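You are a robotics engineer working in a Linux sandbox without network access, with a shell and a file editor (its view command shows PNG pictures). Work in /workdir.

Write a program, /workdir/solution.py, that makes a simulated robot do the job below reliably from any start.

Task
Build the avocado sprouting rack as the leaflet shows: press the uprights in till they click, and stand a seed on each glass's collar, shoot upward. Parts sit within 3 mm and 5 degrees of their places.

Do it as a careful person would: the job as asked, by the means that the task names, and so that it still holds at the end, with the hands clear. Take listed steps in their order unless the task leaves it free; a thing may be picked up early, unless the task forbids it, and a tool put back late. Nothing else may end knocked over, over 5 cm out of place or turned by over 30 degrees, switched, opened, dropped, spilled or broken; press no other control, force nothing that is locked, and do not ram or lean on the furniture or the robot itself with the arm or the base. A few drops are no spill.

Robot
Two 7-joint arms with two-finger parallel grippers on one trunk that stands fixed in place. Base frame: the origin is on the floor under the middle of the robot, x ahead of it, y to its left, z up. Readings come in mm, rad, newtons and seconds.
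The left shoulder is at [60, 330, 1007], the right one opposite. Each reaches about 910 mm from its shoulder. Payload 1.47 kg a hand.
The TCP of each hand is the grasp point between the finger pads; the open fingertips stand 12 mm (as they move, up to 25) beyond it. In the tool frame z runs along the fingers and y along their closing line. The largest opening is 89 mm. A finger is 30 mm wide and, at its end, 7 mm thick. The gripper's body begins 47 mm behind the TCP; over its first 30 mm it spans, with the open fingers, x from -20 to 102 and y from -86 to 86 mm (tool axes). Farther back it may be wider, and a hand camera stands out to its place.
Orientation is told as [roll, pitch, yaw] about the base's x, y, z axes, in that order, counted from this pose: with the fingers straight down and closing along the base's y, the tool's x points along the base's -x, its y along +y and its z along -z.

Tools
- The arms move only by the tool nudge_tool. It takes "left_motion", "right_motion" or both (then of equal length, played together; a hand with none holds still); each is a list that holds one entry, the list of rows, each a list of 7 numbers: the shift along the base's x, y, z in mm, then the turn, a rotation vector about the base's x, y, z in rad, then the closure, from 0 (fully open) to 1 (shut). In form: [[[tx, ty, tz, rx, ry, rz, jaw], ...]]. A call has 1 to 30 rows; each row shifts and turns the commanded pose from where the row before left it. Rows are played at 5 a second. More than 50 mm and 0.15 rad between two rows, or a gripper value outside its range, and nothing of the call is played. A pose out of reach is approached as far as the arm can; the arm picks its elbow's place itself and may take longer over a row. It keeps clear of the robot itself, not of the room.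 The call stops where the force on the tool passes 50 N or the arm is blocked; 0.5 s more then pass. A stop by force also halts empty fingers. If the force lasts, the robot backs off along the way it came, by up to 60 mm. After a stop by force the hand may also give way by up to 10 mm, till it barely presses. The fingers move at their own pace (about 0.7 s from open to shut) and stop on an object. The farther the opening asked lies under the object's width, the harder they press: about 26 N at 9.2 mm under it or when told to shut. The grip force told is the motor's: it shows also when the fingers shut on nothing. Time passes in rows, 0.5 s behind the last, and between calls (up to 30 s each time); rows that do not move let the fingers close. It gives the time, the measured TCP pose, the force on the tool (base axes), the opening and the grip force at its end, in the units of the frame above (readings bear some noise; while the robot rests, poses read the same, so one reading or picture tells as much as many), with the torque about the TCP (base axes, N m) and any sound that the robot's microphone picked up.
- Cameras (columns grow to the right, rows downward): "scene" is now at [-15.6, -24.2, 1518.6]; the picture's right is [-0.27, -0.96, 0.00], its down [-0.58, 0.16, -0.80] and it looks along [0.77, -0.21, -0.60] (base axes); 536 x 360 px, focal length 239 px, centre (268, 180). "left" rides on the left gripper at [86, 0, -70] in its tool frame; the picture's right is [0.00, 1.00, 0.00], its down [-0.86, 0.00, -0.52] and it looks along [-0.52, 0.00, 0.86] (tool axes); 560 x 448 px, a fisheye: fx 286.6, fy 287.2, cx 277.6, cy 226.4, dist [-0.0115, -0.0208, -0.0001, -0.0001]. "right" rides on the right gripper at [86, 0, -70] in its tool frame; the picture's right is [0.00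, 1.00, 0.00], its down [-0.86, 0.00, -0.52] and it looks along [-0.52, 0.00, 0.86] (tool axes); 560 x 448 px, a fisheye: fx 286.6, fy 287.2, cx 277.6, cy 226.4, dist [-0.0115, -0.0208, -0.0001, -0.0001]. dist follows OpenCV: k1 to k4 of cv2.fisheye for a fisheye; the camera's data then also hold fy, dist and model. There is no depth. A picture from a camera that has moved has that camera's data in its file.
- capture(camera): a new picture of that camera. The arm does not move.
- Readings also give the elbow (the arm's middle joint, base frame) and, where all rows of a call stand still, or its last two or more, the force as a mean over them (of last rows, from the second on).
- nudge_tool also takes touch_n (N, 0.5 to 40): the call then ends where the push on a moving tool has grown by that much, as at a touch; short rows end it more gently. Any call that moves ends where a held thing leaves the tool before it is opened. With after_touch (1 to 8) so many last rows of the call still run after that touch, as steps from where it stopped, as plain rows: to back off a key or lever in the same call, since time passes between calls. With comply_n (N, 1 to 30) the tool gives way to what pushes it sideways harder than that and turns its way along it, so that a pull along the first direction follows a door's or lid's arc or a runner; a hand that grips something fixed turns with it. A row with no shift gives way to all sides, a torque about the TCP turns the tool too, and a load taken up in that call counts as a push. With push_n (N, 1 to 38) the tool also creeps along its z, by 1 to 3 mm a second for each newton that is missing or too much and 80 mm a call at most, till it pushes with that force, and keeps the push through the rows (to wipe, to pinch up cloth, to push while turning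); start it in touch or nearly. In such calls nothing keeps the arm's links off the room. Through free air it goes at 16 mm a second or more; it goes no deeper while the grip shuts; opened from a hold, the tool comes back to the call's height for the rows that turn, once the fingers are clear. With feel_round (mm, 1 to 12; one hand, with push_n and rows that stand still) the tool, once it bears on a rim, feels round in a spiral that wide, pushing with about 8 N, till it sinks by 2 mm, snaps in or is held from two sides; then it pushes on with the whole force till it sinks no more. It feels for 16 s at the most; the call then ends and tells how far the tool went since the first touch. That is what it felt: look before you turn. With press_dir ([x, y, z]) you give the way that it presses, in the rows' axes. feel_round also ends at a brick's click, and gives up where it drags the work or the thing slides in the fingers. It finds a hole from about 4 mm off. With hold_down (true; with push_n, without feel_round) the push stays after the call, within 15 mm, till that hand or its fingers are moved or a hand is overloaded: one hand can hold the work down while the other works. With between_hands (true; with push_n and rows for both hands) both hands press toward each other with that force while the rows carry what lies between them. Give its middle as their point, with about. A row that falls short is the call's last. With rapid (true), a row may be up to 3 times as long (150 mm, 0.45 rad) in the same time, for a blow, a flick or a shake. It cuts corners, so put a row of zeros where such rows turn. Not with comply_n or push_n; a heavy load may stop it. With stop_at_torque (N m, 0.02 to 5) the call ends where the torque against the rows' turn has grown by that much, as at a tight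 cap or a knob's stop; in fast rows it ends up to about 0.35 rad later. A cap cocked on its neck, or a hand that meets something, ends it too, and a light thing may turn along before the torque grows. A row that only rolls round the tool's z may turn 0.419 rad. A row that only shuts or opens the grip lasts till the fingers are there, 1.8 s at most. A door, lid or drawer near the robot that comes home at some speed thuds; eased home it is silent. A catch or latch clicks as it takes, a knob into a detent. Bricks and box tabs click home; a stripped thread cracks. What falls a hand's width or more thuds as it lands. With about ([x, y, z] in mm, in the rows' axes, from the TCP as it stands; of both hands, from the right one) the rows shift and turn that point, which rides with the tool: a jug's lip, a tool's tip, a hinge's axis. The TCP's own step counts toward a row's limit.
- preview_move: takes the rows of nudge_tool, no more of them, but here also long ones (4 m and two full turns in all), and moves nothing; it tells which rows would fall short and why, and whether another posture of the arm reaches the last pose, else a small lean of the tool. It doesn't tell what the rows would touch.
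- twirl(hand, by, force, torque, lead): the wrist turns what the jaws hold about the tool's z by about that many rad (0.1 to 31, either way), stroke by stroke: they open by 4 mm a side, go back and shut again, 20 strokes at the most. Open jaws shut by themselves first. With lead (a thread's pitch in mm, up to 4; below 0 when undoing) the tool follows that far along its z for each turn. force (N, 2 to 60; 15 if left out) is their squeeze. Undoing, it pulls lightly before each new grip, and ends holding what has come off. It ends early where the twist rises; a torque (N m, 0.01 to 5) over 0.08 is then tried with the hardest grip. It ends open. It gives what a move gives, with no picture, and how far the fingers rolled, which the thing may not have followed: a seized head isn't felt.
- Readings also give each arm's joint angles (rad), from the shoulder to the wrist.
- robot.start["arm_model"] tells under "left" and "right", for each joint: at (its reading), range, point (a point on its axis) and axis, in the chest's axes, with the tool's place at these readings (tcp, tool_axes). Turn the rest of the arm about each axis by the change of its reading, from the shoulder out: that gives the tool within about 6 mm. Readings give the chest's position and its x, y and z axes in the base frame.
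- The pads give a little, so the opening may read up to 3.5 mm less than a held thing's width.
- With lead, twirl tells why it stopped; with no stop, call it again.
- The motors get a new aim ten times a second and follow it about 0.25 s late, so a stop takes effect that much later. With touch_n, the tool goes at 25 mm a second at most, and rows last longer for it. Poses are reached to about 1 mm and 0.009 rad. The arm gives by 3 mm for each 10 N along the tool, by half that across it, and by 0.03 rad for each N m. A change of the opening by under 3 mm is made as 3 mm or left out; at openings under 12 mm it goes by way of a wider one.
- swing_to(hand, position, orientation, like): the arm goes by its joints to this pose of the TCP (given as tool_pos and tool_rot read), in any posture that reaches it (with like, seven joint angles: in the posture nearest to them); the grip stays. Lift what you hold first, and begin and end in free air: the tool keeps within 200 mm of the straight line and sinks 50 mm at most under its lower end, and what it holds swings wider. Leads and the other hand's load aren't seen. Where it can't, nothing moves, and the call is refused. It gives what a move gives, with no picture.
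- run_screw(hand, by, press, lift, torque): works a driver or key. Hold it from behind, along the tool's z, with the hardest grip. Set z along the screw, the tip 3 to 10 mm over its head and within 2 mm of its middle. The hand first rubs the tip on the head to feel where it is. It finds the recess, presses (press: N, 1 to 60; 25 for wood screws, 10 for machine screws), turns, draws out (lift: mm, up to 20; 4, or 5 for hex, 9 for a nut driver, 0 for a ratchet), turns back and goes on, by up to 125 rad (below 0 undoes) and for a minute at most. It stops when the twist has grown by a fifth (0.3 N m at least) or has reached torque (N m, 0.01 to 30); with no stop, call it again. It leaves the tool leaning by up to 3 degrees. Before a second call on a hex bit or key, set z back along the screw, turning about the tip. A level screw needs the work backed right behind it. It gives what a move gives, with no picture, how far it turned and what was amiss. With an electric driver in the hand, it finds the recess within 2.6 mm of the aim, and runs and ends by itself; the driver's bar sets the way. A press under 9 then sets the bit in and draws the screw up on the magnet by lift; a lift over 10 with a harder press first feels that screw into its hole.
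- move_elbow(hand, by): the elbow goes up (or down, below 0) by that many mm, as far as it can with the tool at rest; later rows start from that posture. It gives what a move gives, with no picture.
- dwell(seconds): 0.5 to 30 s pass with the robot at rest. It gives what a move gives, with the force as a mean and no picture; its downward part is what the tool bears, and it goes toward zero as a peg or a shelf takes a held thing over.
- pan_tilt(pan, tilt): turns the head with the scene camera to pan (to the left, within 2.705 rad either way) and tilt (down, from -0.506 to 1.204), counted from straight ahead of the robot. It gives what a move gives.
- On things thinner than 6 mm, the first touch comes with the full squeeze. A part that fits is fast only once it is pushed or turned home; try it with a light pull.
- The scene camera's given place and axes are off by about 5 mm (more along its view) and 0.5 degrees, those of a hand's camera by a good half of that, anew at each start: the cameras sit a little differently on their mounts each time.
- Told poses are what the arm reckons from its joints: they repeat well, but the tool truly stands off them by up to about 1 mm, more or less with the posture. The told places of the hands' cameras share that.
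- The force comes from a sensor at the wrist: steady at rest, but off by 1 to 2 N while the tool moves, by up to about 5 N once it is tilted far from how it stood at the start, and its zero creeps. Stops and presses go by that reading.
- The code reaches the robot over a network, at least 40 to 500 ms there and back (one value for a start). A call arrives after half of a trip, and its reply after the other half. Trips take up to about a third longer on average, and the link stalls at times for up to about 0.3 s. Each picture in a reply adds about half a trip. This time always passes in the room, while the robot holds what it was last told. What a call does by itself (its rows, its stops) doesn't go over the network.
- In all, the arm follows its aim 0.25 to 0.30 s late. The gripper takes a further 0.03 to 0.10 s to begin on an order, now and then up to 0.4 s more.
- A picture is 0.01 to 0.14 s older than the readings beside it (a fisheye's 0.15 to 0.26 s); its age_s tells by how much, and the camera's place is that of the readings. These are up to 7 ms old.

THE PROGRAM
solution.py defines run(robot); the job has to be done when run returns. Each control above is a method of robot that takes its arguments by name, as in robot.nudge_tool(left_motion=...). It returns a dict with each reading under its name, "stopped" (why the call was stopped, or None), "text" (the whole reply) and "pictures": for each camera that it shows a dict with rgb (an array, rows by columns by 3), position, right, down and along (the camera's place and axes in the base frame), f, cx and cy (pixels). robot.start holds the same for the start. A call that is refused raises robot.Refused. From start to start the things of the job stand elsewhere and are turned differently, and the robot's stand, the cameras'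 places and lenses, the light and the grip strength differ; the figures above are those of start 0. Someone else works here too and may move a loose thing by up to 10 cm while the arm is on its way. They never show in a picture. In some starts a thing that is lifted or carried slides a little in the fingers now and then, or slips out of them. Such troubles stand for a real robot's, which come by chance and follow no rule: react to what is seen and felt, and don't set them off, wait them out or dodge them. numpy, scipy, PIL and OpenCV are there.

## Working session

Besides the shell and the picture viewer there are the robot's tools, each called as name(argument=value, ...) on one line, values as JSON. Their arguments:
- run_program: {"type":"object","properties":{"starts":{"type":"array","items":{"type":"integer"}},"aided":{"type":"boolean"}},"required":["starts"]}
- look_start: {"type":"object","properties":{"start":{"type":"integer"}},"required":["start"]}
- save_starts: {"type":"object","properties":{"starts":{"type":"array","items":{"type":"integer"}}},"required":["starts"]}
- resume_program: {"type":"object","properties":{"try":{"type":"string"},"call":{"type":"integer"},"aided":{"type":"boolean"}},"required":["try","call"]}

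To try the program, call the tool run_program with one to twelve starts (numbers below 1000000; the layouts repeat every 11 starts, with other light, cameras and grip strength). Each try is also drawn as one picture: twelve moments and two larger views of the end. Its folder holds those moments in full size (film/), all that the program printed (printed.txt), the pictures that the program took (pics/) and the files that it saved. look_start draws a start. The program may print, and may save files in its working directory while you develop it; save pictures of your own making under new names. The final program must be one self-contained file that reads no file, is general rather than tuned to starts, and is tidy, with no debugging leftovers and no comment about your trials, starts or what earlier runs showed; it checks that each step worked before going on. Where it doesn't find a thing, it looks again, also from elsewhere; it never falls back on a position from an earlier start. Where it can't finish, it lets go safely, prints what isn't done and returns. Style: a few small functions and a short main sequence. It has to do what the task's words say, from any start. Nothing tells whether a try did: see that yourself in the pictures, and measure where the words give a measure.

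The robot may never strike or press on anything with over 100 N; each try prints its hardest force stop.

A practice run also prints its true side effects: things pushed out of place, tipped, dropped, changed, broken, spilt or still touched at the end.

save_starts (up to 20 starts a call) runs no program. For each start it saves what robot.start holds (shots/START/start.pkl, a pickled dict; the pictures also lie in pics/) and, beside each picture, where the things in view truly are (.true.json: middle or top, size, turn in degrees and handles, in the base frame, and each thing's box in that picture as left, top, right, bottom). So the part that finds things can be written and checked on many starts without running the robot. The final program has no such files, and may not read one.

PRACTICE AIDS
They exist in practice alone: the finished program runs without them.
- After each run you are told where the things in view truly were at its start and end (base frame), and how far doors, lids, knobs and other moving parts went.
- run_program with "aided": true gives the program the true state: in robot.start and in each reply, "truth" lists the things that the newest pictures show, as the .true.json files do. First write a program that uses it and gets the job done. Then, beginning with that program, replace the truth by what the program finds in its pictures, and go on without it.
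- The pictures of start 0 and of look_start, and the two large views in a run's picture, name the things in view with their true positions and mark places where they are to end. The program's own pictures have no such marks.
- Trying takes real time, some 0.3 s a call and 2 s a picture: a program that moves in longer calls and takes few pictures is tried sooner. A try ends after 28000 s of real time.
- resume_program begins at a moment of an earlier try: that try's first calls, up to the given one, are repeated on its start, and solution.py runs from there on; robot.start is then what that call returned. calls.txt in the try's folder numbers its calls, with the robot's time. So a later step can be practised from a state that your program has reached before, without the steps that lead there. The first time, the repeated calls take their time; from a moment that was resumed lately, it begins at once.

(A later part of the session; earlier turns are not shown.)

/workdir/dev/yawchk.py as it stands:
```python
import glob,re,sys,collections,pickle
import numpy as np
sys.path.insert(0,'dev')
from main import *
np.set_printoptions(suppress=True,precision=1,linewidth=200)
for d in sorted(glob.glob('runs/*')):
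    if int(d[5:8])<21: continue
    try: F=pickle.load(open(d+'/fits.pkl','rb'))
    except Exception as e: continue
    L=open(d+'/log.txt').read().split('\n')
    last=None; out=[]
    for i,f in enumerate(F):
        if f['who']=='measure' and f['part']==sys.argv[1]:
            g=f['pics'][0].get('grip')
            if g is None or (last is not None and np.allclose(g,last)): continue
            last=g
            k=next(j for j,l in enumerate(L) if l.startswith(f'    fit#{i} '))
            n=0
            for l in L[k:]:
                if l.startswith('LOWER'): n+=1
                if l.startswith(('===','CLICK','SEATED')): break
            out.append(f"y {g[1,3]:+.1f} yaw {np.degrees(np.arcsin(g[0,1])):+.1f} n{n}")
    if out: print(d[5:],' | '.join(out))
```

View /workdir/runs/033_start26/film.png

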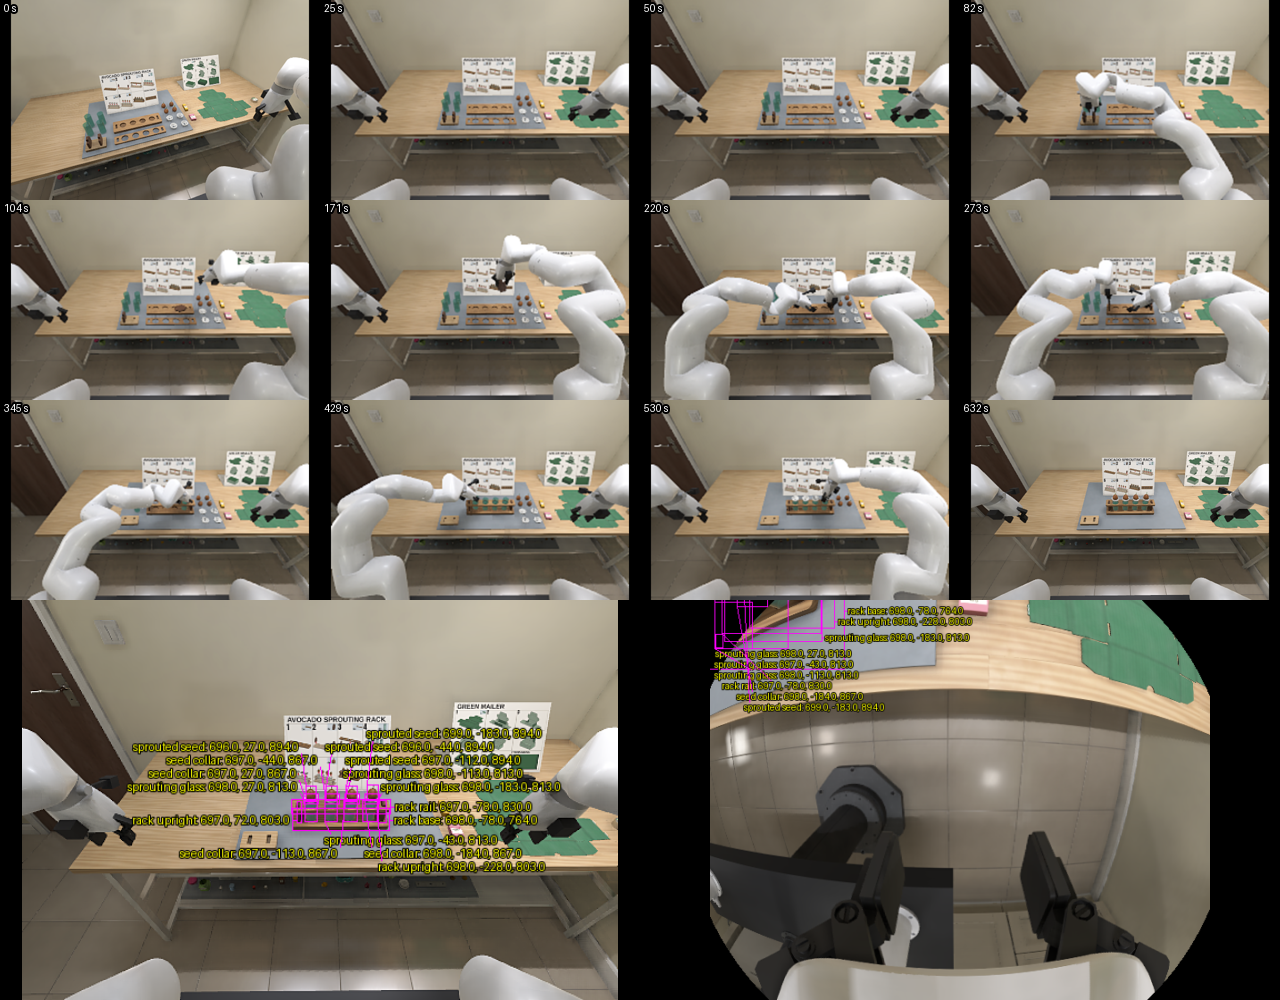

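run_program(starts=[28,29,30,32,33,34,35,36,37,38,39,40], aided=true)

```text
start 28: the program ran to its end; ended at 538 s after 261 calls; force stops 0; side effects: none; picture: runs/034_start28/film.png
truly, at the start (base frame, mm): rack base middle [695.0, -80.0, 764.0], turned -90.0 degrees; sprouting glass middle [692.0, 160.0, 806.0], turned -90.0 degrees; sprouting glass middle [692.0, 240.0, 806.0], turned -90.0 degrees; sprouting glass middle [772.0, 160.0, 806.0], turned -90.0 degrees; sprouting glass middle [772.0, 240.0, 806.0], turned -90.0 degrees; rack rail middle [585.0, -79.0, 760.0], turned -90.0 degrees; seed collar middle [583.0, -314.0, 763.0], turned -90.0 degrees; sprouted seed middle [739.0, -315.0, 785.0], turned -90.0 degrees; seed collar middle [582.0, -399.0, 763.0], turned -90.0 degrees; sprouted seed middle [738.0, -385.0, 785.0], turned -40.0 degrees; seed collar middle [665.0, -314.0, 763.0], turned -90.0 degrees; sprouted seed middle [807.0, -316.0, 785.0], turned 10.0 degrees; seed collar middle [664.0, -399.0, 763.0], turned -90.0 degrees; sprouted seed middle [806.0, -386.0, 785.0], turned 60.0 degrees; rack upright middle [595.0, 233.0, 800.0], turned -90.0 degrees; rack upright middle [595.0, 169.0, 800.0], turned -90.0 degrees
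truly, at the end (base frame, mm): rack base middle [694.0, -80.0, 764.0], turned -90.0 degrees; sprouting glass middle [695.0, 27.0, 813.0], turned -131.0 degrees; sprouting glass middle [693.0, -183.0, 813.0], turned -121.0 degrees; sprouting glass middle [695.0, -43.0, 813.0], turned -111.0 degrees; sprouting glass middle [694.0, -114.0, 813.0], turned -121.0 degrees; rack rail middle [694.0, -79.0, 830.0], turned -91.0 degrees; seed collar middle [696.0, 26.0, 867.0], turned -61.0 degrees; sprouted seed middle [694.0, -114.0, 894.0], turned -60.0 degrees; seed collar middle [695.0, -44.0, 867.0], turned -31.0 degrees; sprouted seed middle [694.0, -45.0, 894.0], turned -41.0 degrees; seed collar middle [694.0, -184.0, 867.0], turned -81.0 degrees; sprouted seed middle [696.0, 26.0, 894.0], turned 8.0 degrees; seed collar middle [695.0, -114.0, 867.0], turned -41.0 degrees; sprouted seed middle [694.0, -183.0, 894.0], turned 58.0 degrees; rack upright middle [695.0, 70.0, 803.0], turned -90.0 degrees; rack upright middle [693.0, -230.0, 803.0], turned -90.0 degrees
[259] The rack is built.

start 29: the program ran to its end; ended at 660 s after 292 calls; force stops 0; side effects: none; picture: runs/034_start29/film.png
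truly, at the start (base frame, mm): rack base middle [698.0, -38.0, 764.0], turned -88.0 degrees; sprouting glass middle [686.0, 202.0, 806.0], turned -88.0 degrees; sprouting glass middle [684.0, 282.0, 806.0], turned -88.0 degrees; sprouting glass middle [766.0, 204.0, 806.0], turned -88.0 degrees; sprouting glass middle [764.0, 284.0, 806.0], turned -88.0 degrees; rack rail middle [588.0, -41.0, 760.0], turned -88.0 degrees; seed collar middle [594.0, -276.0, 763.0], turned -88.0 degrees; sprouted seed middle [750.0, -272.0, 785.0], turned -88.0 degrees; seed collar middle [596.0, -361.0, 763.0], turned -88.0 degrees; sprouted seed middle [752.0, -342.0, 785.0], turned -38.0 degrees; seed collar middle [676.0, -274.0, 763.0], turned -88.0 degrees; sprouted seed middle [818.0, -270.0, 785.0], turned 12.0 degrees; seed collar middle [678.0, -359.0, 763.0], turned -88.0 degrees; sprouted seed middle [820.0, -340.0, 785.0], turned 62.0 degrees; rack upright middle [587.0, 271.0, 800.0], turned -88.0 degrees; rack upright middle [589.0, 207.0, 800.0], turned -88.0 degrees
truly, at the end (base frame, mm): rack base middle [697.0, -38.0, 764.0], turned -89.0 degrees; sprouting glass middle [695.0, 67.0, 813.0], turned -127.0 degrees; sprouting glass middle [699.0, -73.0, 813.0], turned -126.0 degrees; sprouting glass middle [697.0, -3.0, 813.0], turned -107.0 degrees; sprouting glass middle [701.0, -143.0, 813.0], turned -127.0 degrees; rack rail middle [698.0, -38.0, 830.0], turned -89.0 degrees; seed collar middle [699.0, -73.0, 867.0], turned -47.0 degrees; sprouted seed middle [699.0, -72.0, 894.0], turned -54.0 degrees; seed collar middle [697.0, -2.0, 867.0], turned -37.0 degrees; sprouted seed middle [696.0, -1.0, 894.0], turned -18.0 degrees; seed collar middle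 [701.0, -142.0, 867.0], turned -77.0 degrees; sprouted seed middle [701.0, -142.0, 894.0], turned 2.0 degrees; seed collar middle [695.0, 66.0, 867.0], turned -57.0 degrees; sprouted seed middle [694.0, 66.0, 894.0], turned 93.0 degrees; rack upright middle [693.0, 112.0, 803.0], turned -89.0 degrees; rack upright middle [701.0, -188.0, 803.0], turned -88.0 degrees
[222] Trying again: the seed is not where it was seen.
[267] Trying again: the right arm was stopped in row 5 (right hand): the held thing left the tool; the commanded pose is now the measured one.
[290] The rack is built.

start 30: the program ran to its end; ended at 634 s after 269 calls; force stops 0; side effects: none; picture: runs/034_start30/film.png
truly, at the start (base frame, mm): rack base middle [699.0, -30.0, 764.0], turned -90.0 degrees; sprouting glass middle [692.0, 210.0, 806.0], turned -90.0 degrees; sprouting glass middle [691.0, 290.0, 806.0], turned -90.0 degrees; sprouting glass middle [772.0, 211.0, 806.0], turned -90.0 degrees; sprouting glass middle [771.0, 291.0, 806.0], turned -90.0 degrees; rack rail middle [589.0, -30.0, 760.0], turned -90.0 degrees; seed collar middle [590.0, -265.0, 763.0], turned -90.0 degrees; sprouted seed middle [746.0, -264.0, 785.0], turned -90.0 degrees; seed collar middle [591.0, -350.0, 763.0], turned -90.0 degrees; sprouted seed middle [747.0, -334.0, 785.0], turned -40.0 degrees; seed collar middle [672.0, -265.0, 763.0], turned -90.0 degrees; sprouted seed middle [814.0, -264.0, 785.0], turned 10.0 degrees; seed collar middle [673.0, -350.0, 763.0], turned -90.0 degrees; sprouted seed middle [815.0, -334.0, 785.0], turned 60.0 degrees; rack upright middle [594.0, 282.0, 800.0], turned -90.0 degrees; rack upright middle [595.0, 218.0, 800.0],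 turned -90.0 degrees
truly, at the end (base frame, mm): rack base middle [699.0, -30.0, 764.0], turned -90.0 degrees; sprouting glass middle [698.0, 75.0, 813.0], turned -129.0 degrees; sprouting glass middle [700.0, -64.0, 813.0], turned -129.0 degrees; sprouting glass middle [699.0, 6.0, 813.0], turned -109.0 degrees; sprouting glass middle [700.0, -134.0, 813.0], turned -129.0 degrees; rack rail middle [699.0, -29.0, 830.0], turned -89.0 degrees; seed collar middle [700.0, -65.0, 867.0], turned -49.0 degrees; sprouted seed middle [699.0, -65.0, 894.0], turned -120.0 degrees; seed collar middle [700.0, 6.0, 867.0], turned -39.0 degrees; sprouted seed middle [699.0, 7.0, 894.0], turned -40.0 degrees; seed collar middle [700.0, -134.0, 867.0], turned -79.0 degrees; sprouted seed middle [699.0, -133.0, 894.0], turned 0.0 degrees; seed collar middle [699.0, 75.0, 867.0], turned -58.0 degrees; sprouted seed middle [699.0, 75.0, 894.0], turned 80.0 degrees; rack upright middle [697.0, 120.0, 803.0], turned -90.0 degrees; rack upright middle [700.0, -180.0, 803.0], turned -89.0 degrees
[79] Trying again: the rail is not where it was seen.
[267] The rack is built.

start 32: the program ran to its end; ended at 544 s after 294 calls; force stops 0; side effects: none; picture: runs/034_start32/film.png
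truly, at the start (base frame, mm): rack base middle [704.0, -57.0, 764.0], turned -87.0 degrees; sprouting glass middle [687.0, 183.0, 806.0], turned -87.0 degrees; sprouting glass middle [683.0, 262.0, 806.0], turned -87.0 degrees; sprouting glass middle [767.0, 186.0, 806.0], turned -87.0 degrees; sprouting glass middle [763.0, 266.0, 806.0], turned -87.0 degrees; rack rail middle [594.0, -62.0, 760.0], turned -87.0 degrees; seed collar middle [605.0, -297.0, 763.0], turned -87.0 degrees; sprouted seed middle [761.0, -289.0, 785.0], turned -87.0 degrees; seed collar middle [609.0, -382.0, 763.0], turned -87.0 degrees; sprouted seed middle [764.0, -359.0, 785.0], turned -37.0 degrees; seed collar middle [687.0, -293.0, 763.0], turned -87.0 degrees; sprouted seed middle [829.0, -286.0, 785.0], turned 13.0 degrees; seed collar middle [691.0, -378.0, 763.0], turned -87.0 degrees; sprouted seed middle [832.0, -356.0, 785.0], turned 63.0 degrees; rack upright middle [586.0, 250.0, 800.0], turned -87.0 degrees; rack upright middle [589.0, 186.0, 800.0], turned -87.0 degrees
truly, at the end (base frame, mm): rack base middle [703.0, -57.0, 764.0], turned -87.0 degrees; sprouting glass middle [698.0, 49.0, 813.0], turned -124.0 degrees; sprouting glass middle [709.0, -161.0, 813.0], turned -114.0 degrees; sprouting glass middle [701.0, -22.0, 813.0], turned -104.0 degrees; sprouting glass middle [705.0, -91.0, 813.0], turned -114.0 degrees; rack rail middle [703.0, -56.0, 830.0], turned -87.0 degrees; seed collar middle [698.0, 49.0, 867.0], turned -54.0 degrees; sprouted seed middle [700.0, -21.0, 894.0], turned -53.0 degrees; seed collar middle [706.0, -91.0, 867.0], turned -24.0 degrees; sprouted seed middle [697.0, 49.0, 894.0], turned -24.0 degrees; seed collar middle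 [710.0, -161.0, 867.0], turned -74.0 degrees; sprouted seed middle [709.0, -161.0, 894.0], turned 16.0 degrees; seed collar middle [702.0, -22.0, 867.0], turned -34.0 degrees; sprouted seed middle [705.0, -90.0, 894.0], turned 66.0 degrees; rack upright middle [695.0, 93.0, 803.0], turned -87.0 degrees; rack upright middle [711.0, -207.0, 803.0], turned -88.0 degrees
[292] The rack is built.

start 33: the program ran to its end; ended at 566 s after 259 calls; force stops 0; side effects: none; picture: runs/034_start33/film.png
truly, at the start (base frame, mm): rack base middle [702.0, -64.0, 764.0], turned -90.0 degrees; sprouting glass middle [695.0, 176.0, 806.0], turned -90.0 degrees; sprouting glass middle [695.0, 256.0, 806.0], turned -90.0 degrees; sprouting glass middle [775.0, 176.0, 806.0], turned -90.0 degrees; sprouting glass middle [775.0, 256.0, 806.0], turned -90.0 degrees; rack rail middle [592.0, -65.0, 760.0], turned -90.0 degrees; seed collar middle [594.0, -300.0, 763.0], turned -90.0 degrees; sprouted seed middle [750.0, -299.0, 785.0], turned -90.0 degrees; seed collar middle [594.0, -385.0, 763.0], turned -90.0 degrees; sprouted seed middle [750.0, -369.0, 785.0], turned -40.0 degrees; seed collar middle [676.0, -300.0, 763.0], turned -90.0 degrees; sprouted seed middle [818.0, -299.0, 785.0], turned 10.0 degrees; seed collar middle [676.0, -385.0, 763.0], turned -90.0 degrees; sprouted seed middle [818.0, -369.0, 785.0], turned 60.0 degrees; rack upright middle [598.0, 247.0, 800.0], turned -90.0 degrees; rack upright middle [598.0, 183.0, 800.0], turned -90.0 degrees
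truly, at the end (base frame, mm): rack base middle [702.0, -64.0, 764.0], turned -90.0 degrees; sprouting glass middle [703.0, 42.0, 813.0], turned -129.0 degrees; sprouting glass middle [703.0, -168.0, 813.0], turned -119.0 degrees; sprouting glass middle [702.0, -28.0, 813.0], turned -109.0 degrees; sprouting glass middle [703.0, -98.0, 813.0], turned -119.0 degrees; rack rail middle [703.0, -63.0, 830.0], turned -89.0 degrees; seed collar middle [703.0, 42.0, 867.0], turned -59.0 degrees; sprouted seed middle [703.0, -99.0, 894.0], turned -120.0 degrees; seed collar middle [703.0, -28.0, 867.0], turned -29.0 degrees; sprouted seed middle [703.0, -27.0, 894.0], turned -39.0 degrees; seed collar middle [704.0, -168.0, 867.0], turned -79.0 degrees; sprouted seed middle [703.0, 43.0, 894.0], turned 21.0 degrees; seed collar middle [703.0, -98.0, 867.0], turned -39.0 degrees; sprouted seed middle [704.0, -167.0, 894.0], turned 61.0 degrees; rack upright middle [701.0, 86.0, 803.0], turned -90.0 degrees; rack upright middle [703.0, -214.0, 803.0], turned -90.0 degrees
[257] The rack is built.

start 34: the program ran to its end; ended at 687 s after 307 calls; force stops 0; side effects: none; picture: runs/034_start34/film.png
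truly, at the start (base frame, mm): rack base middle [705.0, -77.0, 764.0], turned -87.0 degrees; sprouting glass middle [687.0, 163.0, 806.0], turned -87.0 degrees; sprouting glass middle [683.0, 242.0, 806.0], turned -87.0 degrees; sprouting glass middle [767.0, 167.0, 806.0], turned -87.0 degrees; sprouting glass middle [763.0, 247.0, 806.0], turned -87.0 degrees; rack rail middle [595.0, -83.0, 760.0], turned -87.0 degrees; seed collar middle [608.0, -317.0, 763.0], turned -87.0 degrees; sprouted seed middle [763.0, -309.0, 785.0], turned -87.0 degrees; seed collar middle [612.0, -402.0, 763.0], turned -87.0 degrees; sprouted seed middle [767.0, -379.0, 785.0], turned -37.0 degrees; seed collar middle [690.0, -313.0, 763.0], turned -87.0 degrees; sprouted seed middle [831.0, -305.0, 785.0], turned 13.0 degrees; seed collar middle [694.0, -398.0, 763.0], turned -87.0 degrees; sprouted seed middle [835.0, -375.0, 785.0], turned 63.0 degrees; rack upright middle [586.0, 229.0, 800.0], turned -87.0 degrees; rack upright middle [590.0, 165.0, 800.0], turned -87.0 degrees
truly, at the end (base frame, mm): rack base middle [705.0, -77.0, 764.0], turned -87.0 degrees; sprouting glass middle [704.0, -42.0, 813.0], turned -114.0 degrees; sprouting glass middle [700.0, 29.0, 813.0], turned -80.0 degrees; sprouting glass middle [708.0, -112.0, 813.0], turned -114.0 degrees; sprouting glass middle [711.0, -181.0, 813.0], turned -115.0 degrees; rack rail middle [706.0, -76.0, 830.0], turned -87.0 degrees; seed collar middle [701.0, 29.0, 867.0], turned -49.0 degrees; sprouted seed middle [705.0, -42.0, 894.0], turned -51.0 degrees; seed collar middle [705.0, -42.0, 867.0], turned -24.0 degrees; sprouted seed middle [702.0, 29.0, 894.0], turned -23.0 degrees; seed collar middle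 [712.0, -181.0, 867.0], turned -73.0 degrees; sprouted seed middle [709.0, -111.0, 894.0], turned 17.0 degrees; seed collar middle [709.0, -112.0, 867.0], turned -34.0 degrees; sprouted seed middle [713.0, -181.0, 894.0], turned 66.0 degrees; rack upright middle [697.0, 73.0, 803.0], turned -87.0 degrees; rack upright middle [713.0, -227.0, 803.0], turned -87.0 degrees
[108] Trying again: the left arm was stopped in row 5 (left hand): the held thing left the tool; the commanded pose is now the measured one.
[305] The rack is built.

start 35: the program ran to its end; ended at 541 s after 256 calls; force stops 0; side effects: none; picture: runs/034_start35/film.png
truly, at the start (base frame, mm): rack base middle [695.0, -7.0, 764.0], turned -90.0 degrees; sprouting glass middle [691.0, 233.0, 806.0], turned -90.0 degrees; sprouting glass middle [691.0, 313.0, 806.0], turned -90.0 degrees; sprouting glass middle [771.0, 233.0, 806.0], turned -90.0 degrees; sprouting glass middle [771.0, 313.0, 806.0], turned -90.0 degrees; rack rail middle [585.0, -6.0, 760.0], turned -90.0 degrees; seed collar middle [585.0, -241.0, 763.0], turned -90.0 degrees; sprouted seed middle [741.0, -242.0, 785.0], turned -90.0 degrees; seed collar middle [584.0, -326.0, 763.0], turned -90.0 degrees; sprouted seed middle [741.0, -312.0, 785.0], turned -40.0 degrees; seed collar middle [667.0, -242.0, 763.0], turned -90.0 degrees; sprouted seed middle [809.0, -242.0, 785.0], turned 10.0 degrees; seed collar middle [666.0, -327.0, 763.0], turned -90.0 degrees; sprouted seed middle [809.0, -312.0, 785.0], turned 60.0 degrees; rack upright middle [594.0, 306.0, 800.0], turned -90.0 degrees; rack upright middle [594.0, 242.0, 800.0], turned -90.0 degrees
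truly, at the end (base frame, mm): rack base middle [695.0, -7.0, 764.0], turned -90.0 degrees; sprouting glass middle [696.0, 28.0, 813.0], turned -110.0 degrees; sprouting glass middle [696.0, -42.0, 813.0], turned -120.0 degrees; sprouting glass middle [696.0, 98.0, 813.0], turned -130.0 degrees; sprouting glass middle [696.0, -111.0, 813.0], turned -119.0 degrees; rack rail middle [695.0, -7.0, 830.0], turned -90.0 degrees; seed collar middle [696.0, -42.0, 867.0], turned -50.0 degrees; sprouted seed middle [696.0, -41.0, 894.0], turned -130.0 degrees; seed collar middle [696.0, 98.0, 867.0], turned -61.0 degrees; sprouted seed middle [697.0, 29.0, 894.0], turned -40.0 degrees; seed collar middle [697.0, -112.0, 867.0], turned -79.0 degrees; sprouted seed middle [696.0, -112.0, 894.0], turned 0.0 degrees; seed collar middle [697.0, 28.0, 867.0], turned -40.0 degrees; sprouted seed middle [696.0, 99.0, 894.0], turned 89.0 degrees; rack upright middle [695.0, -157.0, 803.0], turned -90.0 degrees; rack upright middle [696.0, 143.0, 803.0], turned -90.0 degrees
[254] The rack is built.

start 36: the program ran to its end; ended at 519 s after 257 calls; force stops 0; side effects: none; picture: runs/034_start36/film.png
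truly, at the start (base frame, mm): rack base middle [703.0, -35.0, 764.0], turned -88.0 degrees; sprouting glass middle [688.0, 204.0, 806.0], turned -88.0 degrees; sprouting glass middle [684.0, 284.0, 806.0], turned -88.0 degrees; sprouting glass middle [768.0, 208.0, 806.0], turned -88.0 degrees; sprouting glass middle [764.0, 288.0, 806.0], turned -88.0 degrees; rack rail middle [593.0, -40.0, 760.0], turned -88.0 degrees; seed collar middle [603.0, -275.0, 763.0], turned -88.0 degrees; sprouted seed middle [759.0, -268.0, 785.0], turned -88.0 degrees; seed collar middle [607.0, -360.0, 763.0], turned -88.0 degrees; sprouted seed middle [762.0, -338.0, 785.0], turned -38.0 degrees; seed collar middle [685.0, -271.0, 763.0], turned -88.0 degrees; sprouted seed middle [827.0, -265.0, 785.0], turned 12.0 degrees; seed collar middle [689.0, -356.0, 763.0], turned -88.0 degrees; sprouted seed middle [830.0, -335.0, 785.0], turned 62.0 degrees; rack upright middle [588.0, 272.0, 800.0], turned -88.0 degrees; rack upright middle [590.0, 208.0, 800.0], turned -88.0 degrees
truly, at the end (base frame, mm): rack base middle [703.0, -35.0, 764.0], turned -88.0 degrees; sprouting glass middle [698.0, 69.0, 813.0], turned -125.0 degrees; sprouting glass middle [704.0, -71.0, 813.0], turned -125.0 degrees; sprouting glass middle [702.0, -1.0, 813.0], turned -105.0 degrees; sprouting glass middle [708.0, -140.0, 813.0], turned -125.0 degrees; rack rail middle [703.0, -35.0, 830.0], turned -87.0 degrees; seed collar middle [704.0, -71.0, 867.0], turned -45.0 degrees; sprouted seed middle [704.0, -70.0, 894.0], turned -125.0 degrees; seed collar middle [702.0, -1.0, 867.0], turned -35.0 degrees; sprouted seed middle [702.0, -2.0, 894.0], turned -34.0 degrees; seed collar middle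 [707.0, -141.0, 867.0], turned -85.0 degrees; sprouted seed middle [707.0, -141.0, 894.0], turned 16.0 degrees; seed collar middle [699.0, 69.0, 867.0], turned -55.0 degrees; sprouted seed middle [698.0, 69.0, 894.0], turned 75.0 degrees; rack upright middle [697.0, 115.0, 803.0], turned -88.0 degrees; rack upright middle [709.0, -185.0, 803.0], turned -88.0 degrees
[255] The rack is built.

start 37: the program ran to its end; ended at 509 s after 255 calls; force stops 0; side effects: none; picture: runs/034_start37/film.png
truly, at the start (base frame, mm): rack base middle [698.0, -78.0, 764.0], turned -90.0 degrees; sprouting glass middle [692.0, 162.0, 806.0], turned -90.0 degrees; sprouting glass middle [691.0, 242.0, 806.0], turned -90.0 degrees; sprouting glass middle [772.0, 162.0, 806.0], turned -90.0 degrees; sprouting glass middle [771.0, 242.0, 806.0], turned -90.0 degrees; rack rail middle [588.0, -79.0, 760.0], turned -90.0 degrees; seed collar middle [590.0, -314.0, 763.0], turned -90.0 degrees; sprouted seed middle [746.0, -313.0, 785.0], turned -90.0 degrees; seed collar middle [590.0, -399.0, 763.0], turned -90.0 degrees; sprouted seed middle [746.0, -383.0, 785.0], turned -40.0 degrees; seed collar middle [672.0, -313.0, 763.0], turned -90.0 degrees; sprouted seed middle [814.0, -312.0, 785.0], turned 10.0 degrees; seed collar middle [672.0, -398.0, 763.0], turned -90.0 degrees; sprouted seed middle [814.0, -382.0, 785.0], turned 60.0 degrees; rack upright middle [594.0, 233.0, 800.0], turned -90.0 degrees; rack upright middle [595.0, 169.0, 800.0], turned -90.0 degrees
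truly, at the end (base frame, mm): rack base middle [698.0, -78.0, 764.0], turned -90.0 degrees; sprouting glass middle [697.0, 28.0, 813.0], turned -119.0 degrees; sprouting glass middle [698.0, -182.0, 813.0], turned -119.0 degrees; sprouting glass middle [698.0, -42.0, 813.0], turned -109.0 degrees; sprouting glass middle [697.0, -113.0, 813.0], turned -119.0 degrees; rack rail middle [697.0, -77.0, 830.0], turned -90.0 degrees; seed collar middle [697.0, 29.0, 867.0], turned -60.0 degrees; sprouted seed middle [698.0, -111.0, 894.0], turned -107.0 degrees; seed collar middle [697.0, -42.0, 867.0], turned -29.0 degrees; sprouted seed middle [696.0, -41.0, 894.0], turned -39.0 degrees; seed collar middle [698.0, -181.0, 867.0], turned -79.0 degrees; sprouted seed middle [696.0, 30.0, 894.0], turned 10.0 degrees; seed collar middle [698.0, -112.0, 867.0], turned -39.0 degrees; sprouted seed middle [698.0, -180.0, 894.0], turned 61.0 degrees; rack upright middle [697.0, 72.0, 803.0], turned -90.0 degrees; rack upright middle [699.0, -228.0, 803.0], turned -90.0 degrees
[253] The rack is built.

start 38: the program ran to its end; ended at 584 s after 257 calls; force stops 0; side effects: none; picture: runs/034_start38/film.png
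truly, at the start (base frame, mm): rack base middle [703.0, -30.0, 764.0], turned -87.0 degrees; sprouting glass middle [686.0, 209.0, 806.0], turned -87.0 degrees; sprouting glass middle [681.0, 289.0, 806.0], turned -87.0 degrees; sprouting glass middle [765.0, 214.0, 806.0], turned -87.0 degrees; sprouting glass middle [761.0, 293.0, 806.0], turned -87.0 degrees; rack rail middle [593.0, -36.0, 760.0], turned -87.0 degrees; seed collar middle [605.0, -270.0, 763.0], turned -87.0 degrees; sprouted seed middle [761.0, -262.0, 785.0], turned -87.0 degrees; seed collar middle [610.0, -355.0, 763.0], turned -87.0 degrees; sprouted seed middle [765.0, -332.0, 785.0], turned -37.0 degrees; seed collar middle [687.0, -266.0, 763.0], turned -87.0 degrees; sprouted seed middle [829.0, -259.0, 785.0], turned 13.0 degrees; seed collar middle [692.0, -351.0, 763.0], turned -87.0 degrees; sprouted seed middle [833.0, -329.0, 785.0], turned 63.0 degrees; rack upright middle [585.0, 276.0, 800.0], turned -87.0 degrees; rack upright middle [588.0, 212.0, 800.0], turned -87.0 degrees
truly, at the end (base frame, mm): rack base middle [703.0, -30.0, 764.0], turned -87.0 degrees; sprouting glass middle [698.0, 76.0, 813.0], turned -124.0 degrees; sprouting glass middle [704.0, -64.0, 813.0], turned -121.0 degrees; sprouting glass middle [701.0, 6.0, 813.0], turned -105.0 degrees; sprouting glass middle [708.0, -134.0, 813.0], turned -124.0 degrees; rack rail middle [702.0, -29.0, 830.0], turned -87.0 degrees; seed collar middle [705.0, -64.0, 867.0], turned -44.0 degrees; sprouted seed middle [701.0, 8.0, 894.0], turned -114.0 degrees; seed collar middle [702.0, 7.0, 867.0], turned -34.0 degrees; sprouted seed middle [698.0, 76.0, 894.0], turned -14.0 degrees; seed collar middle [708.0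, -134.0, 867.0], turned -84.0 degrees; sprouted seed middle [707.0, -134.0, 894.0], turned 5.0 degrees; seed collar middle [698.0, 77.0, 867.0], turned -54.0 degrees; sprouted seed middle [705.0, -63.0, 894.0], turned 65.0 degrees; rack upright middle [695.0, 120.0, 803.0], turned -87.0 degrees; rack upright middle [710.0, -180.0, 803.0], turned -87.0 degrees
[255] The rack is built.

start 39: the program ran to its end; ended at 581 s after 259 calls; force stops 0; side effects: none; picture: runs/034_start39/film.png
truly, at the start (base frame, mm): rack base middle [695.0, -80.0, 764.0], turned -90.0 degrees; sprouting glass middle [692.0, 160.0, 806.0], turned -90.0 degrees; sprouting glass middle [692.0, 240.0, 806.0], turned -90.0 degrees; sprouting glass middle [772.0, 160.0, 806.0], turned -90.0 degrees; sprouting glass middle [772.0, 240.0, 806.0], turned -90.0 degrees; rack rail middle [585.0, -79.0, 760.0], turned -90.0 degrees; seed collar middle [583.0, -314.0, 763.0], turned -90.0 degrees; sprouted seed middle [739.0, -315.0, 785.0], turned -90.0 degrees; seed collar middle [582.0, -399.0, 763.0], turned -90.0 degrees; sprouted seed middle [738.0, -385.0, 785.0], turned -40.0 degrees; seed collar middle [665.0, -314.0, 763.0], turned -90.0 degrees; sprouted seed middle [807.0, -316.0, 785.0], turned 10.0 degrees; seed collar middle [664.0, -399.0, 763.0], turned -90.0 degrees; sprouted seed middle [806.0, -386.0, 785.0], turned 60.0 degrees; rack upright middle [595.0, 233.0, 800.0], turned -90.0 degrees; rack upright middle [595.0, 169.0, 800.0], turned -90.0 degrees
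truly, at the end (base frame, mm): rack base middle [695.0, -80.0, 764.0], turned -90.0 degrees; sprouting glass middle [696.0, 27.0, 813.0], turned -121.0 degrees; sprouting glass middle [693.0, -184.0, 813.0], turned -121.0 degrees; sprouting glass middle [695.0, -45.0, 813.0], turned -111.0 degrees; sprouting glass middle [694.0, -115.0, 813.0], turned -121.0 degrees; rack rail middle [694.0, -79.0, 830.0], turned -90.0 degrees; seed collar middle [696.0, 27.0, 867.0], turned -61.0 degrees; sprouted seed middle [693.0, -114.0, 894.0], turned -60.0 degrees; seed collar middle [695.0, -45.0, 867.0], turned -31.0 degrees; sprouted seed middle [694.0, -44.0, 894.0], turned -41.0 degrees; seed collar middle [694.0, -184.0, 867.0], turned -81.0 degrees; sprouted seed middle [695.0, 27.0, 894.0], turned 7.0 degrees; seed collar middle [693.0, -115.0, 867.0], turned -41.0 degrees; sprouted seed middle [694.0, -183.0, 894.0], turned 59.0 degrees; rack upright middle [696.0, 70.0, 803.0], turned -90.0 degrees; rack upright middle [693.0, -230.0, 803.0], turned -90.0 degrees
[257] The rack is built.

start 40: the program ran to its end; ended at 763 s after 350 calls; force stops 0; side effects: none; picture: runs/034_start40/film.png
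truly, at the start (base frame, mm): rack base middle [698.0, -38.0, 764.0], turned -88.0 degrees; sprouting glass middle [686.0, 202.0, 806.0], turned -88.0 degrees; sprouting glass middle [684.0, 282.0, 806.0], turned -88.0 degrees; sprouting glass middle [766.0, 204.0, 806.0], turned -88.0 degrees; sprouting glass middle [764.0, 284.0, 806.0], turned -88.0 degrees; rack rail middle [588.0, -41.0, 760.0], turned -88.0 degrees; seed collar middle [594.0, -276.0, 763.0], turned -88.0 degrees; sprouted seed middle [750.0, -272.0, 785.0], turned -88.0 degrees; seed collar middle [596.0, -361.0, 763.0], turned -88.0 degrees; sprouted seed middle [752.0, -342.0, 785.0], turned -38.0 degrees; seed collar middle [676.0, -274.0, 763.0], turned -88.0 degrees; sprouted seed middle [818.0, -270.0, 785.0], turned 12.0 degrees; seed collar middle [678.0, -359.0, 763.0], turned -88.0 degrees; sprouted seed middle [820.0, -340.0, 785.0], turned 62.0 degrees; rack upright middle [587.0, 271.0, 800.0], turned -88.0 degrees; rack upright middle [589.0, 207.0, 800.0], turned -88.0 degrees
truly, at the end (base frame, mm): rack base middle [697.0, -38.0, 764.0], turned -88.0 degrees; sprouting glass middle [695.0, 67.0, 813.0], turned -126.0 degrees; sprouting glass middle [699.0, -73.0, 813.0], turned -126.0 degrees; sprouting glass middle [697.0, -2.0, 813.0], turned -115.0 degrees; sprouting glass middle [702.0, -142.0, 813.0], turned -126.0 degrees; rack rail middle [697.0, -37.0, 830.0], turned -88.0 degrees; seed collar middle [699.0, -73.0, 867.0], turned -47.0 degrees; sprouted seed middle [699.0, -73.0, 894.0], turned -80.0 degrees; seed collar middle [698.0, -2.0, 867.0], turned -36.0 degrees; sprouted seed middle [697.0, -1.0, 894.0], turned -25.0 degrees; seed collar middle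 [702.0, -142.0, 867.0], turned -76.0 degrees; sprouted seed middle [702.0, -142.0, 894.0], turned 13.0 degrees; seed collar middle [695.0, 68.0, 867.0], turned -56.0 degrees; sprouted seed middle [696.0, 69.0, 894.0], turned 77.0 degrees; rack upright middle [693.0, 112.0, 803.0], turned -88.0 degrees; rack upright middle [702.0, -188.0, 803.0], turned -88.0 degrees
[129] Trying again: the left arm was stopped in row 5 (left hand): the held thing left the tool; the commanded pose is now the measured one.
[256] Trying again: the right arm was stopped in row 7 (right hand): the held thing left the tool; the commanded pose is now the measured one.
[348] The rack is built.
```

```bash
cd /workdir; ls runs/034_start40 | head -20; cat runs/034_start40/printed.txt | head; for d in runs/034*; do echo "$d: tilts $(grep -E '^(SEATED|CLICKED)' $d/log.txt | sed -E 's/.*tilt [0-9.]+\/([0-9]+).*/\1/' | tr '\n' ' ') lowers $(grep -c ^LOWER $d/log.txt) $(grep -c REFUSED $d/log.txt)"; done; python3 dev/yawchk.py upright | tail -12
```

```text
calls.txt
film
film.png
fits.pkl
log.txt
pics
printed.txt
seek137.pkl
seek264.pkl
seek296.pkl
solution.py
[129] Trying again: the left arm was stopped in row 5 (left hand): the held thing left the tool; the commanded pose is now the measured one.
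[256] Trying again: the right arm was stopped in row 7 (right hand): the held thing left the tool; the commanded pose is now the measured one.
[348] The rack is built.
runs/034_start28: tilts 0 0 0 0 0 0 0 0 0 0 0 0 0 0 0  lowers 17 0
runs/034_start29: tilts 0 0 0 0 0 0 0 0 0 0 0 0 0 0 0  lowers 17 0
runs/034_start30: tilts 0 0 0 0 0 0 0 0 0 0 0 0 0 0 0  lowers 15 0
runs/034_start32: tilts 0 0 0 0 0 0 0 0 0 0 0 0 0 0 0  lowers 30 0
runs/034_start33: tilts 0 0 0 0 0 0 0 0 0 0 0 0 0 0 0  lowers 17 0
runs/034_start34: tilts 0 0 0 0 0 0 0 0 0 0 0 0 0 0 0  lowers 20 0
runs/034_start35: tilts 0 0 0 0 0 0 0 0 0 0 0 0 0 0 0  lowers 16 0
runs/034_start36: tilts 0 0 0 0 0 0 0 0 0 0 0 0 0 0 0  lowers 16 0
runs/034_start37: tilts 0 0 0 0 0 0 0 0 0 0 0 0 0 0 0  lowers 15 0
runs/034_start38: tilts 0 0 0 0 0 0 0 0 0 0 0 0 0 0 0  lowers 16 0
runs/034_start39: tilts 0 0 0 0 0 0 0 0 0 0 0 0 0 0 0  lowers 16 0
runs/034_start40: tilts 0 0 0 0 0 0 0 0 0 0 0 0 0 0 0  lowers 20 0
034_start28 y -0.0 yaw -0.0 n1 | y -0.0 yaw -0.0 n2
034_start29 y -0.0 yaw -0.0 n2 | y -0.0 yaw -0.0 n1
034_start30 y +0.0 yaw -0.0 n1 | y -0.0 yaw -0.0 n1
034_start32 y -0.0 yaw -0.0 n15 | y -0.0 yaw -0.0 n2
034_start33 y -0.0 yaw -0.0 n2 | y +0.0 yaw -0.0 n1
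034_start34 y -0.0 yaw -0.0 n1 | y +0.0 yaw -0.0 n1
034_start35 y +0.0 yaw -0.0 n2 | y -0.0 yaw -0.0 n1
034_start36 y +0.0 yaw -0.0 n2 | y -0.0 yaw -0.0 n1
034_start37 y -0.0 yaw -0.0 n1 | y -0.0 yaw -0.0 n1
034_start38 y +0.0 yaw -0.0 n2 | y -0.0 yaw -0.0 n1
034_start39 y -0.0 yaw -0.0 n2 | y -0.0 yaw -0.0 n1
034_start40 y +0.0 yaw -0.0 n1 | y -0.0 yaw -0.0 n2
```

```bash
cd /workdir; for s in 29 30 34 40; do echo "# $s"; grep -vE "^  \.|^    fit" runs/034_start$s/log.txt | grep -A9 "Trying again" | cut -c1-180; done; echo; grep -vE "^  \.|^    fit" runs/034_start32/log.txt | awk '/^===/{if(n>2)print b; b="";n=0} /^LOWER/{n++} {b=b"\n"$0}' | cut -c1-180
```

```text
# 29
PRINT Trying again: the seed is not where it was seen.
MATCHES 0.85[ 732. -361.  783.]t0 0.85[ 732. -361.  783.]t0 0.00[ 679. -430.  898.]t30
SOUGHT seed call 230 cpu 74 err [ 0.9  1.5 -2. ] tilt 0.1/0 true [731.0, -362.0, 785.0] yaw -40.0
STANDING True
=== seed call 232
PLAN right lean 12 take [ 732.  -360.4  754. ] -6 put 12
PICK seed err [ 1.6 -1.4 -0. ] tilt 0.0/0 true [731.0, -361.0, 785.0] yaw -39.0
MEASURE seed 0.00 err [1.9 0.3 0. ] tilt 0.4/0  | slid [-0.  0.  0.] [-0. -0.  0.] | rack 0.92 err [-0.3 -0.1 -0.5] 
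LOWER True 2.2 [0.8 0.1 1.3] err [ 1.6 -0.1  0.2] tilt 0.2/0 true [695.0, -2.0, 896.0] yaw -21.0
SEATED seed 0.97 [-0.1  1.1  0.3] [ 0.3 -0.4 -0.1] err [ 0.7 -1.1 -0. ] tilt 0.0/0 true [696.0, -1.0, 894.0] yaw -18.0
--
PRINT Trying again: the right arm was stopped in row 5 (right hand): the held thing left the tool; the commanded pose is now the measured one.
MATCHES 0.77[ 817. -267.  784.]t0 0.77[ 817. -267.  784.]t0 0.76[ 817. -267.  784.]t0
SOUGHT seed call 275 cpu 115 err [ 1.1  1.  -0.6] tilt 0.2/0 true [816.0, -268.0, 785.0] yaw 11.0
STANDING True
=== seed call 277
PLAN right lean 18 take [ 817.1 -267.   754. ] 10 put 2
PICK seed err [ 1.2 -0.4 -0. ] tilt 0.0/0 true [816.0, -268.0, 785.0] yaw 11.0
MEASURE seed 0.00 err [0.3 0.5 0. ] tilt 0.4/0  | slid [ 0. -0.  0.] [-0.  0.  0.] | rack 1.00 err [ 1.1  0.  -0.5] 
LOWER True 1.5 [ 0.9 -0.5  1.5] err [ 1.2 -0.7  0.5] tilt 0.3/0 true [701.0, -141.0, 895.0] yaw 3.0
SEATED seed 1.00 [0.2 0.7 0.1] [ 0.1 -1.3  0.1] err [ 1.1  0.  -0. ] tilt 0.0/0 true [701.0, -142.0, 894.0] yaw 2.0
# 30
PRINT Trying again: the rail is not where it was seen.
MATCHES 0.88[567. -60. 760.]t1 0.61[ 567. -130.  759.]t1 0.55[567.  10. 759.]t1
SOUGHT rail call 87 cpu 92 err [-1.1  0.  -0.4] tilt 1.0/0 true [568.0, -60.0, 760.0] yaw -90.0
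STANDING True
=== rail call 89
PLAN right lean 18 take [566.8 -60.2 753.1] 90 put 91
PICK rail err [-0.4 -0.1 -0.9] tilt 0.0/0 true [568.0, -60.0, 760.0] yaw -90.0
MEASURE rail 0.79 err [-0.2  0.5 -0.1] tilt 0.2/0  | slid [0.3 0.1 0.7] [-0.   0.2 -0.2] | rack 0.99 err [ 1.   0.8 -0.9] 
LOWER True 1.0 [-0.3 -0.7 -0.8] err [-0.1 -0.1  0.1] tilt 0.1/0 true [699.0, -29.0, 830.0] yaw -89.0
SEATED rail 0.77 [ 0.1 -0.1  1.5] [-0.2  0.4  0. ] err [ 0.  -0.2 -0.9] tilt 0.0/0 true [699.0, -29.0, 830.0] yaw -89.0
# 34
PRINT Trying again: the left arm was stopped in row 5 (left hand): the held thing left the tool; the commanded pose is now the measured one.
MATCHES 0.60[683. 242. 809.]t1 0.30[683. 230. 812.]t15 0.17[698. 246. 815.]t20
SOUGHT glass call 116 cpu 86 err [-0.2 -0.2  2.7] tilt 0.7/0 true [683.0, 242.0, 806.0] yaw -95.0
STANDING False
RESCUE left L 20 take lean 19 askew 2 put [ 601.1 -192.3  752.6] tilt 0 askew 3 cpu 94
LOWER False -9.9 [0.1 0.1 0.2] None
LOWER True 3.4 [ 0.5 -0.6  0.2] err [ 2.2 -2.1  3.1] tilt 0.4/1 true [599.0, -191.0, 806.0] yaw -132.0
=== glass call 141
PLAN left lean 40 take [763.6 246.4 752.6] -10 put -37
PICK glass err [-0.8  0.1 -1.4] tilt 0.0/0 true [763.0, 247.0, 806.0] yaw -87.0
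# 40
PRINT Trying again: the left arm was stopped in row 5 (left hand): the held thing left the tool; the commanded pose is now the measured one.
MATCHES 0.67[766. 201. 809.]t1 0.19[763. 184. 816.]t23 0.06[736. 207. 884.]t46
SOUGHT glass call 137 cpu 85 err [-0.1 -0.2  3.1] tilt 0.8/0 true [766.0, 201.0, 806.0] yaw -97.0
STANDING True
=== glass call 139
PLAN left lean 38 take [765.9 200.7 753. ] -10 put -28
PICK glass err [-0.8  0.4 -1. ] tilt 0.0/0 true [766.0, 201.0, 806.0] yaw -97.0
MEASURE glass 0.92 err [-0.  -0.2 -0.7] tilt 1.0/1  | slid [0.4 0.  0.6] [-0.7 -0.1  0. ] | rack 0.93 err [ 1.1  0.1 -1. ] 
LOWER True 1.0 [0.7 0.2 1. ] err [ 0.4 -0.2  0. ] tilt 0.2/0 true [697.0, -2.0, 813.0] yaw -115.0
SEATED glass 1.00 [0.2 1.6 0.9] [-0.1  0.1 -0. ] err [-0.3  0.  -1. ] tilt 0.0/0 true [697.0, -2.0, 813.0] yaw -115.0
--
PRINT Trying again: the right arm was stopped in row 7 (right hand): the held thing left the tool; the commanded pose is now the measured one.
MATCHES 0.91[ 786. -291.  769.]t106 0.91[ 786. -291.  769.]t106 0.89[ 785. -291.  771.]t110
SOUGHT seed call 264 cpu 134 err [-1.4  3.9  0.4] tilt 105.7/106 true [787.0, -295.0, 769.0] yaw -129.0
STANDING False
RESCUE right L 100 take lean -8 askew 38 put [599.9 -69.1 770.7] tilt 90 askew 85 cpu 135
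LOWER False -9.2 [ 0.2 -0.3 -0.3] None
LOWER True 1.0 [ 0.5  0.2 -0.1] err [-0.5 -0.2  0.7] tilt 89.9/90 true [588.0, -40.0, 772.0] yaw 22.0
MATCHES 0.91[592. -36. 771.]t94 0.91[592. -36. 771.]t95 0.90[592. -36. 770.]t94
SOUGHT seed call 296 cpu 176 err [ 1.   0.6 -0.4] tilt 94.0/95 true [591.0, -37.0, 771.0] yaw 24.0
STANDING False


=== upright call 22
PLAN right lean 14 take [588.4 186.  758. ] 4 put 3
PICK upright err [-1.9 -1.4 -2.5] tilt 0.0/0 true [590.0, 186.0, 801.0] yaw -87.0
MEASURE upright 0.96 err [-0.9 -0.6  0.1] tilt 0.5/0  | slid [1.6 0.1 2.2] [-0.   0.7  0.1] | rack 0.99 err [-2.4 -0.4 -2. ] 
LOWER True 5.4 [ 0.1 -0.2  0.7] err [-1.2 -1.5  1.8] tilt 0.4/0 true [711.0, -206.0, 804.0] yaw -87.0
LOWER True 5.2 [ 0.5 -0.6  0.4] err [-1.3 -1.1  1.6] tilt 0.0/0 true [710.0, -206.0, 804.0] yaw -87.0
LOWER True 5.3 [ 0.7 -1.2  0.7] err [-1.1 -1.3  1.7] tilt 0.3/0 true [710.0, -205.0, 804.0] yaw -87.0
LOWER True 5.1 [0.2 1.2 0.5] err [-0.8 -1.2  1.5] tilt 0.2/0 true [710.0, -206.0, 804.0] yaw -87.0
LOWER True 5.1 [ 0.5 -0.5  0.7] err [-0.8 -0.6  1.5] tilt 0.3/0 true [711.0, -206.0, 804.0] yaw -87.0
LOWER True 5.3 [-0.1  0.9  1.1] err [-0.4 -0.5  1.7] tilt 0.3/0 true [711.0, -207.0, 804.0] yaw -87.0
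LOWER True 5.3 [ 0.1 -0.7  0.9] err [-0.6 -1.1  1.7] tilt 0.2/0 true [712.0, -206.0, 804.0] yaw -87.0
MEASURE upright 1.00 err [-0.4 -0.5  0.5] tilt 0.3/0  | slid [1.6 0.2 0.5] [-0.   0.5  0. ] | rack 0.98 err [-2.1 -0.6 -2. ] 
LOWER True 13.1 [-0.2 -0.4  0.5] err [-1.3 -0.3  0.6] tilt 0.2/0 true [712.0, -207.0, 813.0] yaw -85.0
LOWER True 11.0 [-0.2  0.4 -1.8] err [-1.  -0.6  0.5] tilt 0.3/0 true [711.0, -207.0, 811.0] yaw -86.0
LOWER True 12.9 [-0.3 -0.6  0.7] err [-0.5 -0.2  0.4] tilt 0.6/0 true [711.0, -207.0, 813.0] yaw -86.0
LOWER True 12.9 [0.1 0.  0.6] err [-1.  -0.7  0.4] tilt 0.3/0 true [711.0, -207.0, 813.0] yaw -86.0
LOWER True 13.3 [-0.3 -0.9  0.2] err [-1.1 -0.5  0.8] tilt 0.1/0 true [712.0, -207.0, 813.0] yaw -86.0
LOWER True 13.0 [-0.2 -0.2  0.5] err [-1.5 -0.6  0.5] tilt 0.1/0 true [712.0, -207.0, 813.0] yaw -86.0
LOWER True 13.4 [0.2 0.  0. ] err [-0.8 -0.3 -0.1] tilt 0.0/0 true [712.0, -207.0, 814.0] yaw -86.0
MEASURE upright 0.94 err [-1.1 -0.9  0.1] tilt 0.5/0  | slid [1.3 0.1 0.3] [-0.  -0.1  0. ] | rack 0.98 err [-1.6 -0.9 -2. ] 
LOWER True 3.2 [ 0.  -0.1  0.7] err [-1.  -0.9 -0.3] tilt 0.1/1 true [711.0, -207.0, 804.0] yaw -88.0
CLICKED err [-1.  -0.7 -2.5] tilt 0.0/0 true [711.0, -207.0, 803.0] yaw -88.0
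```

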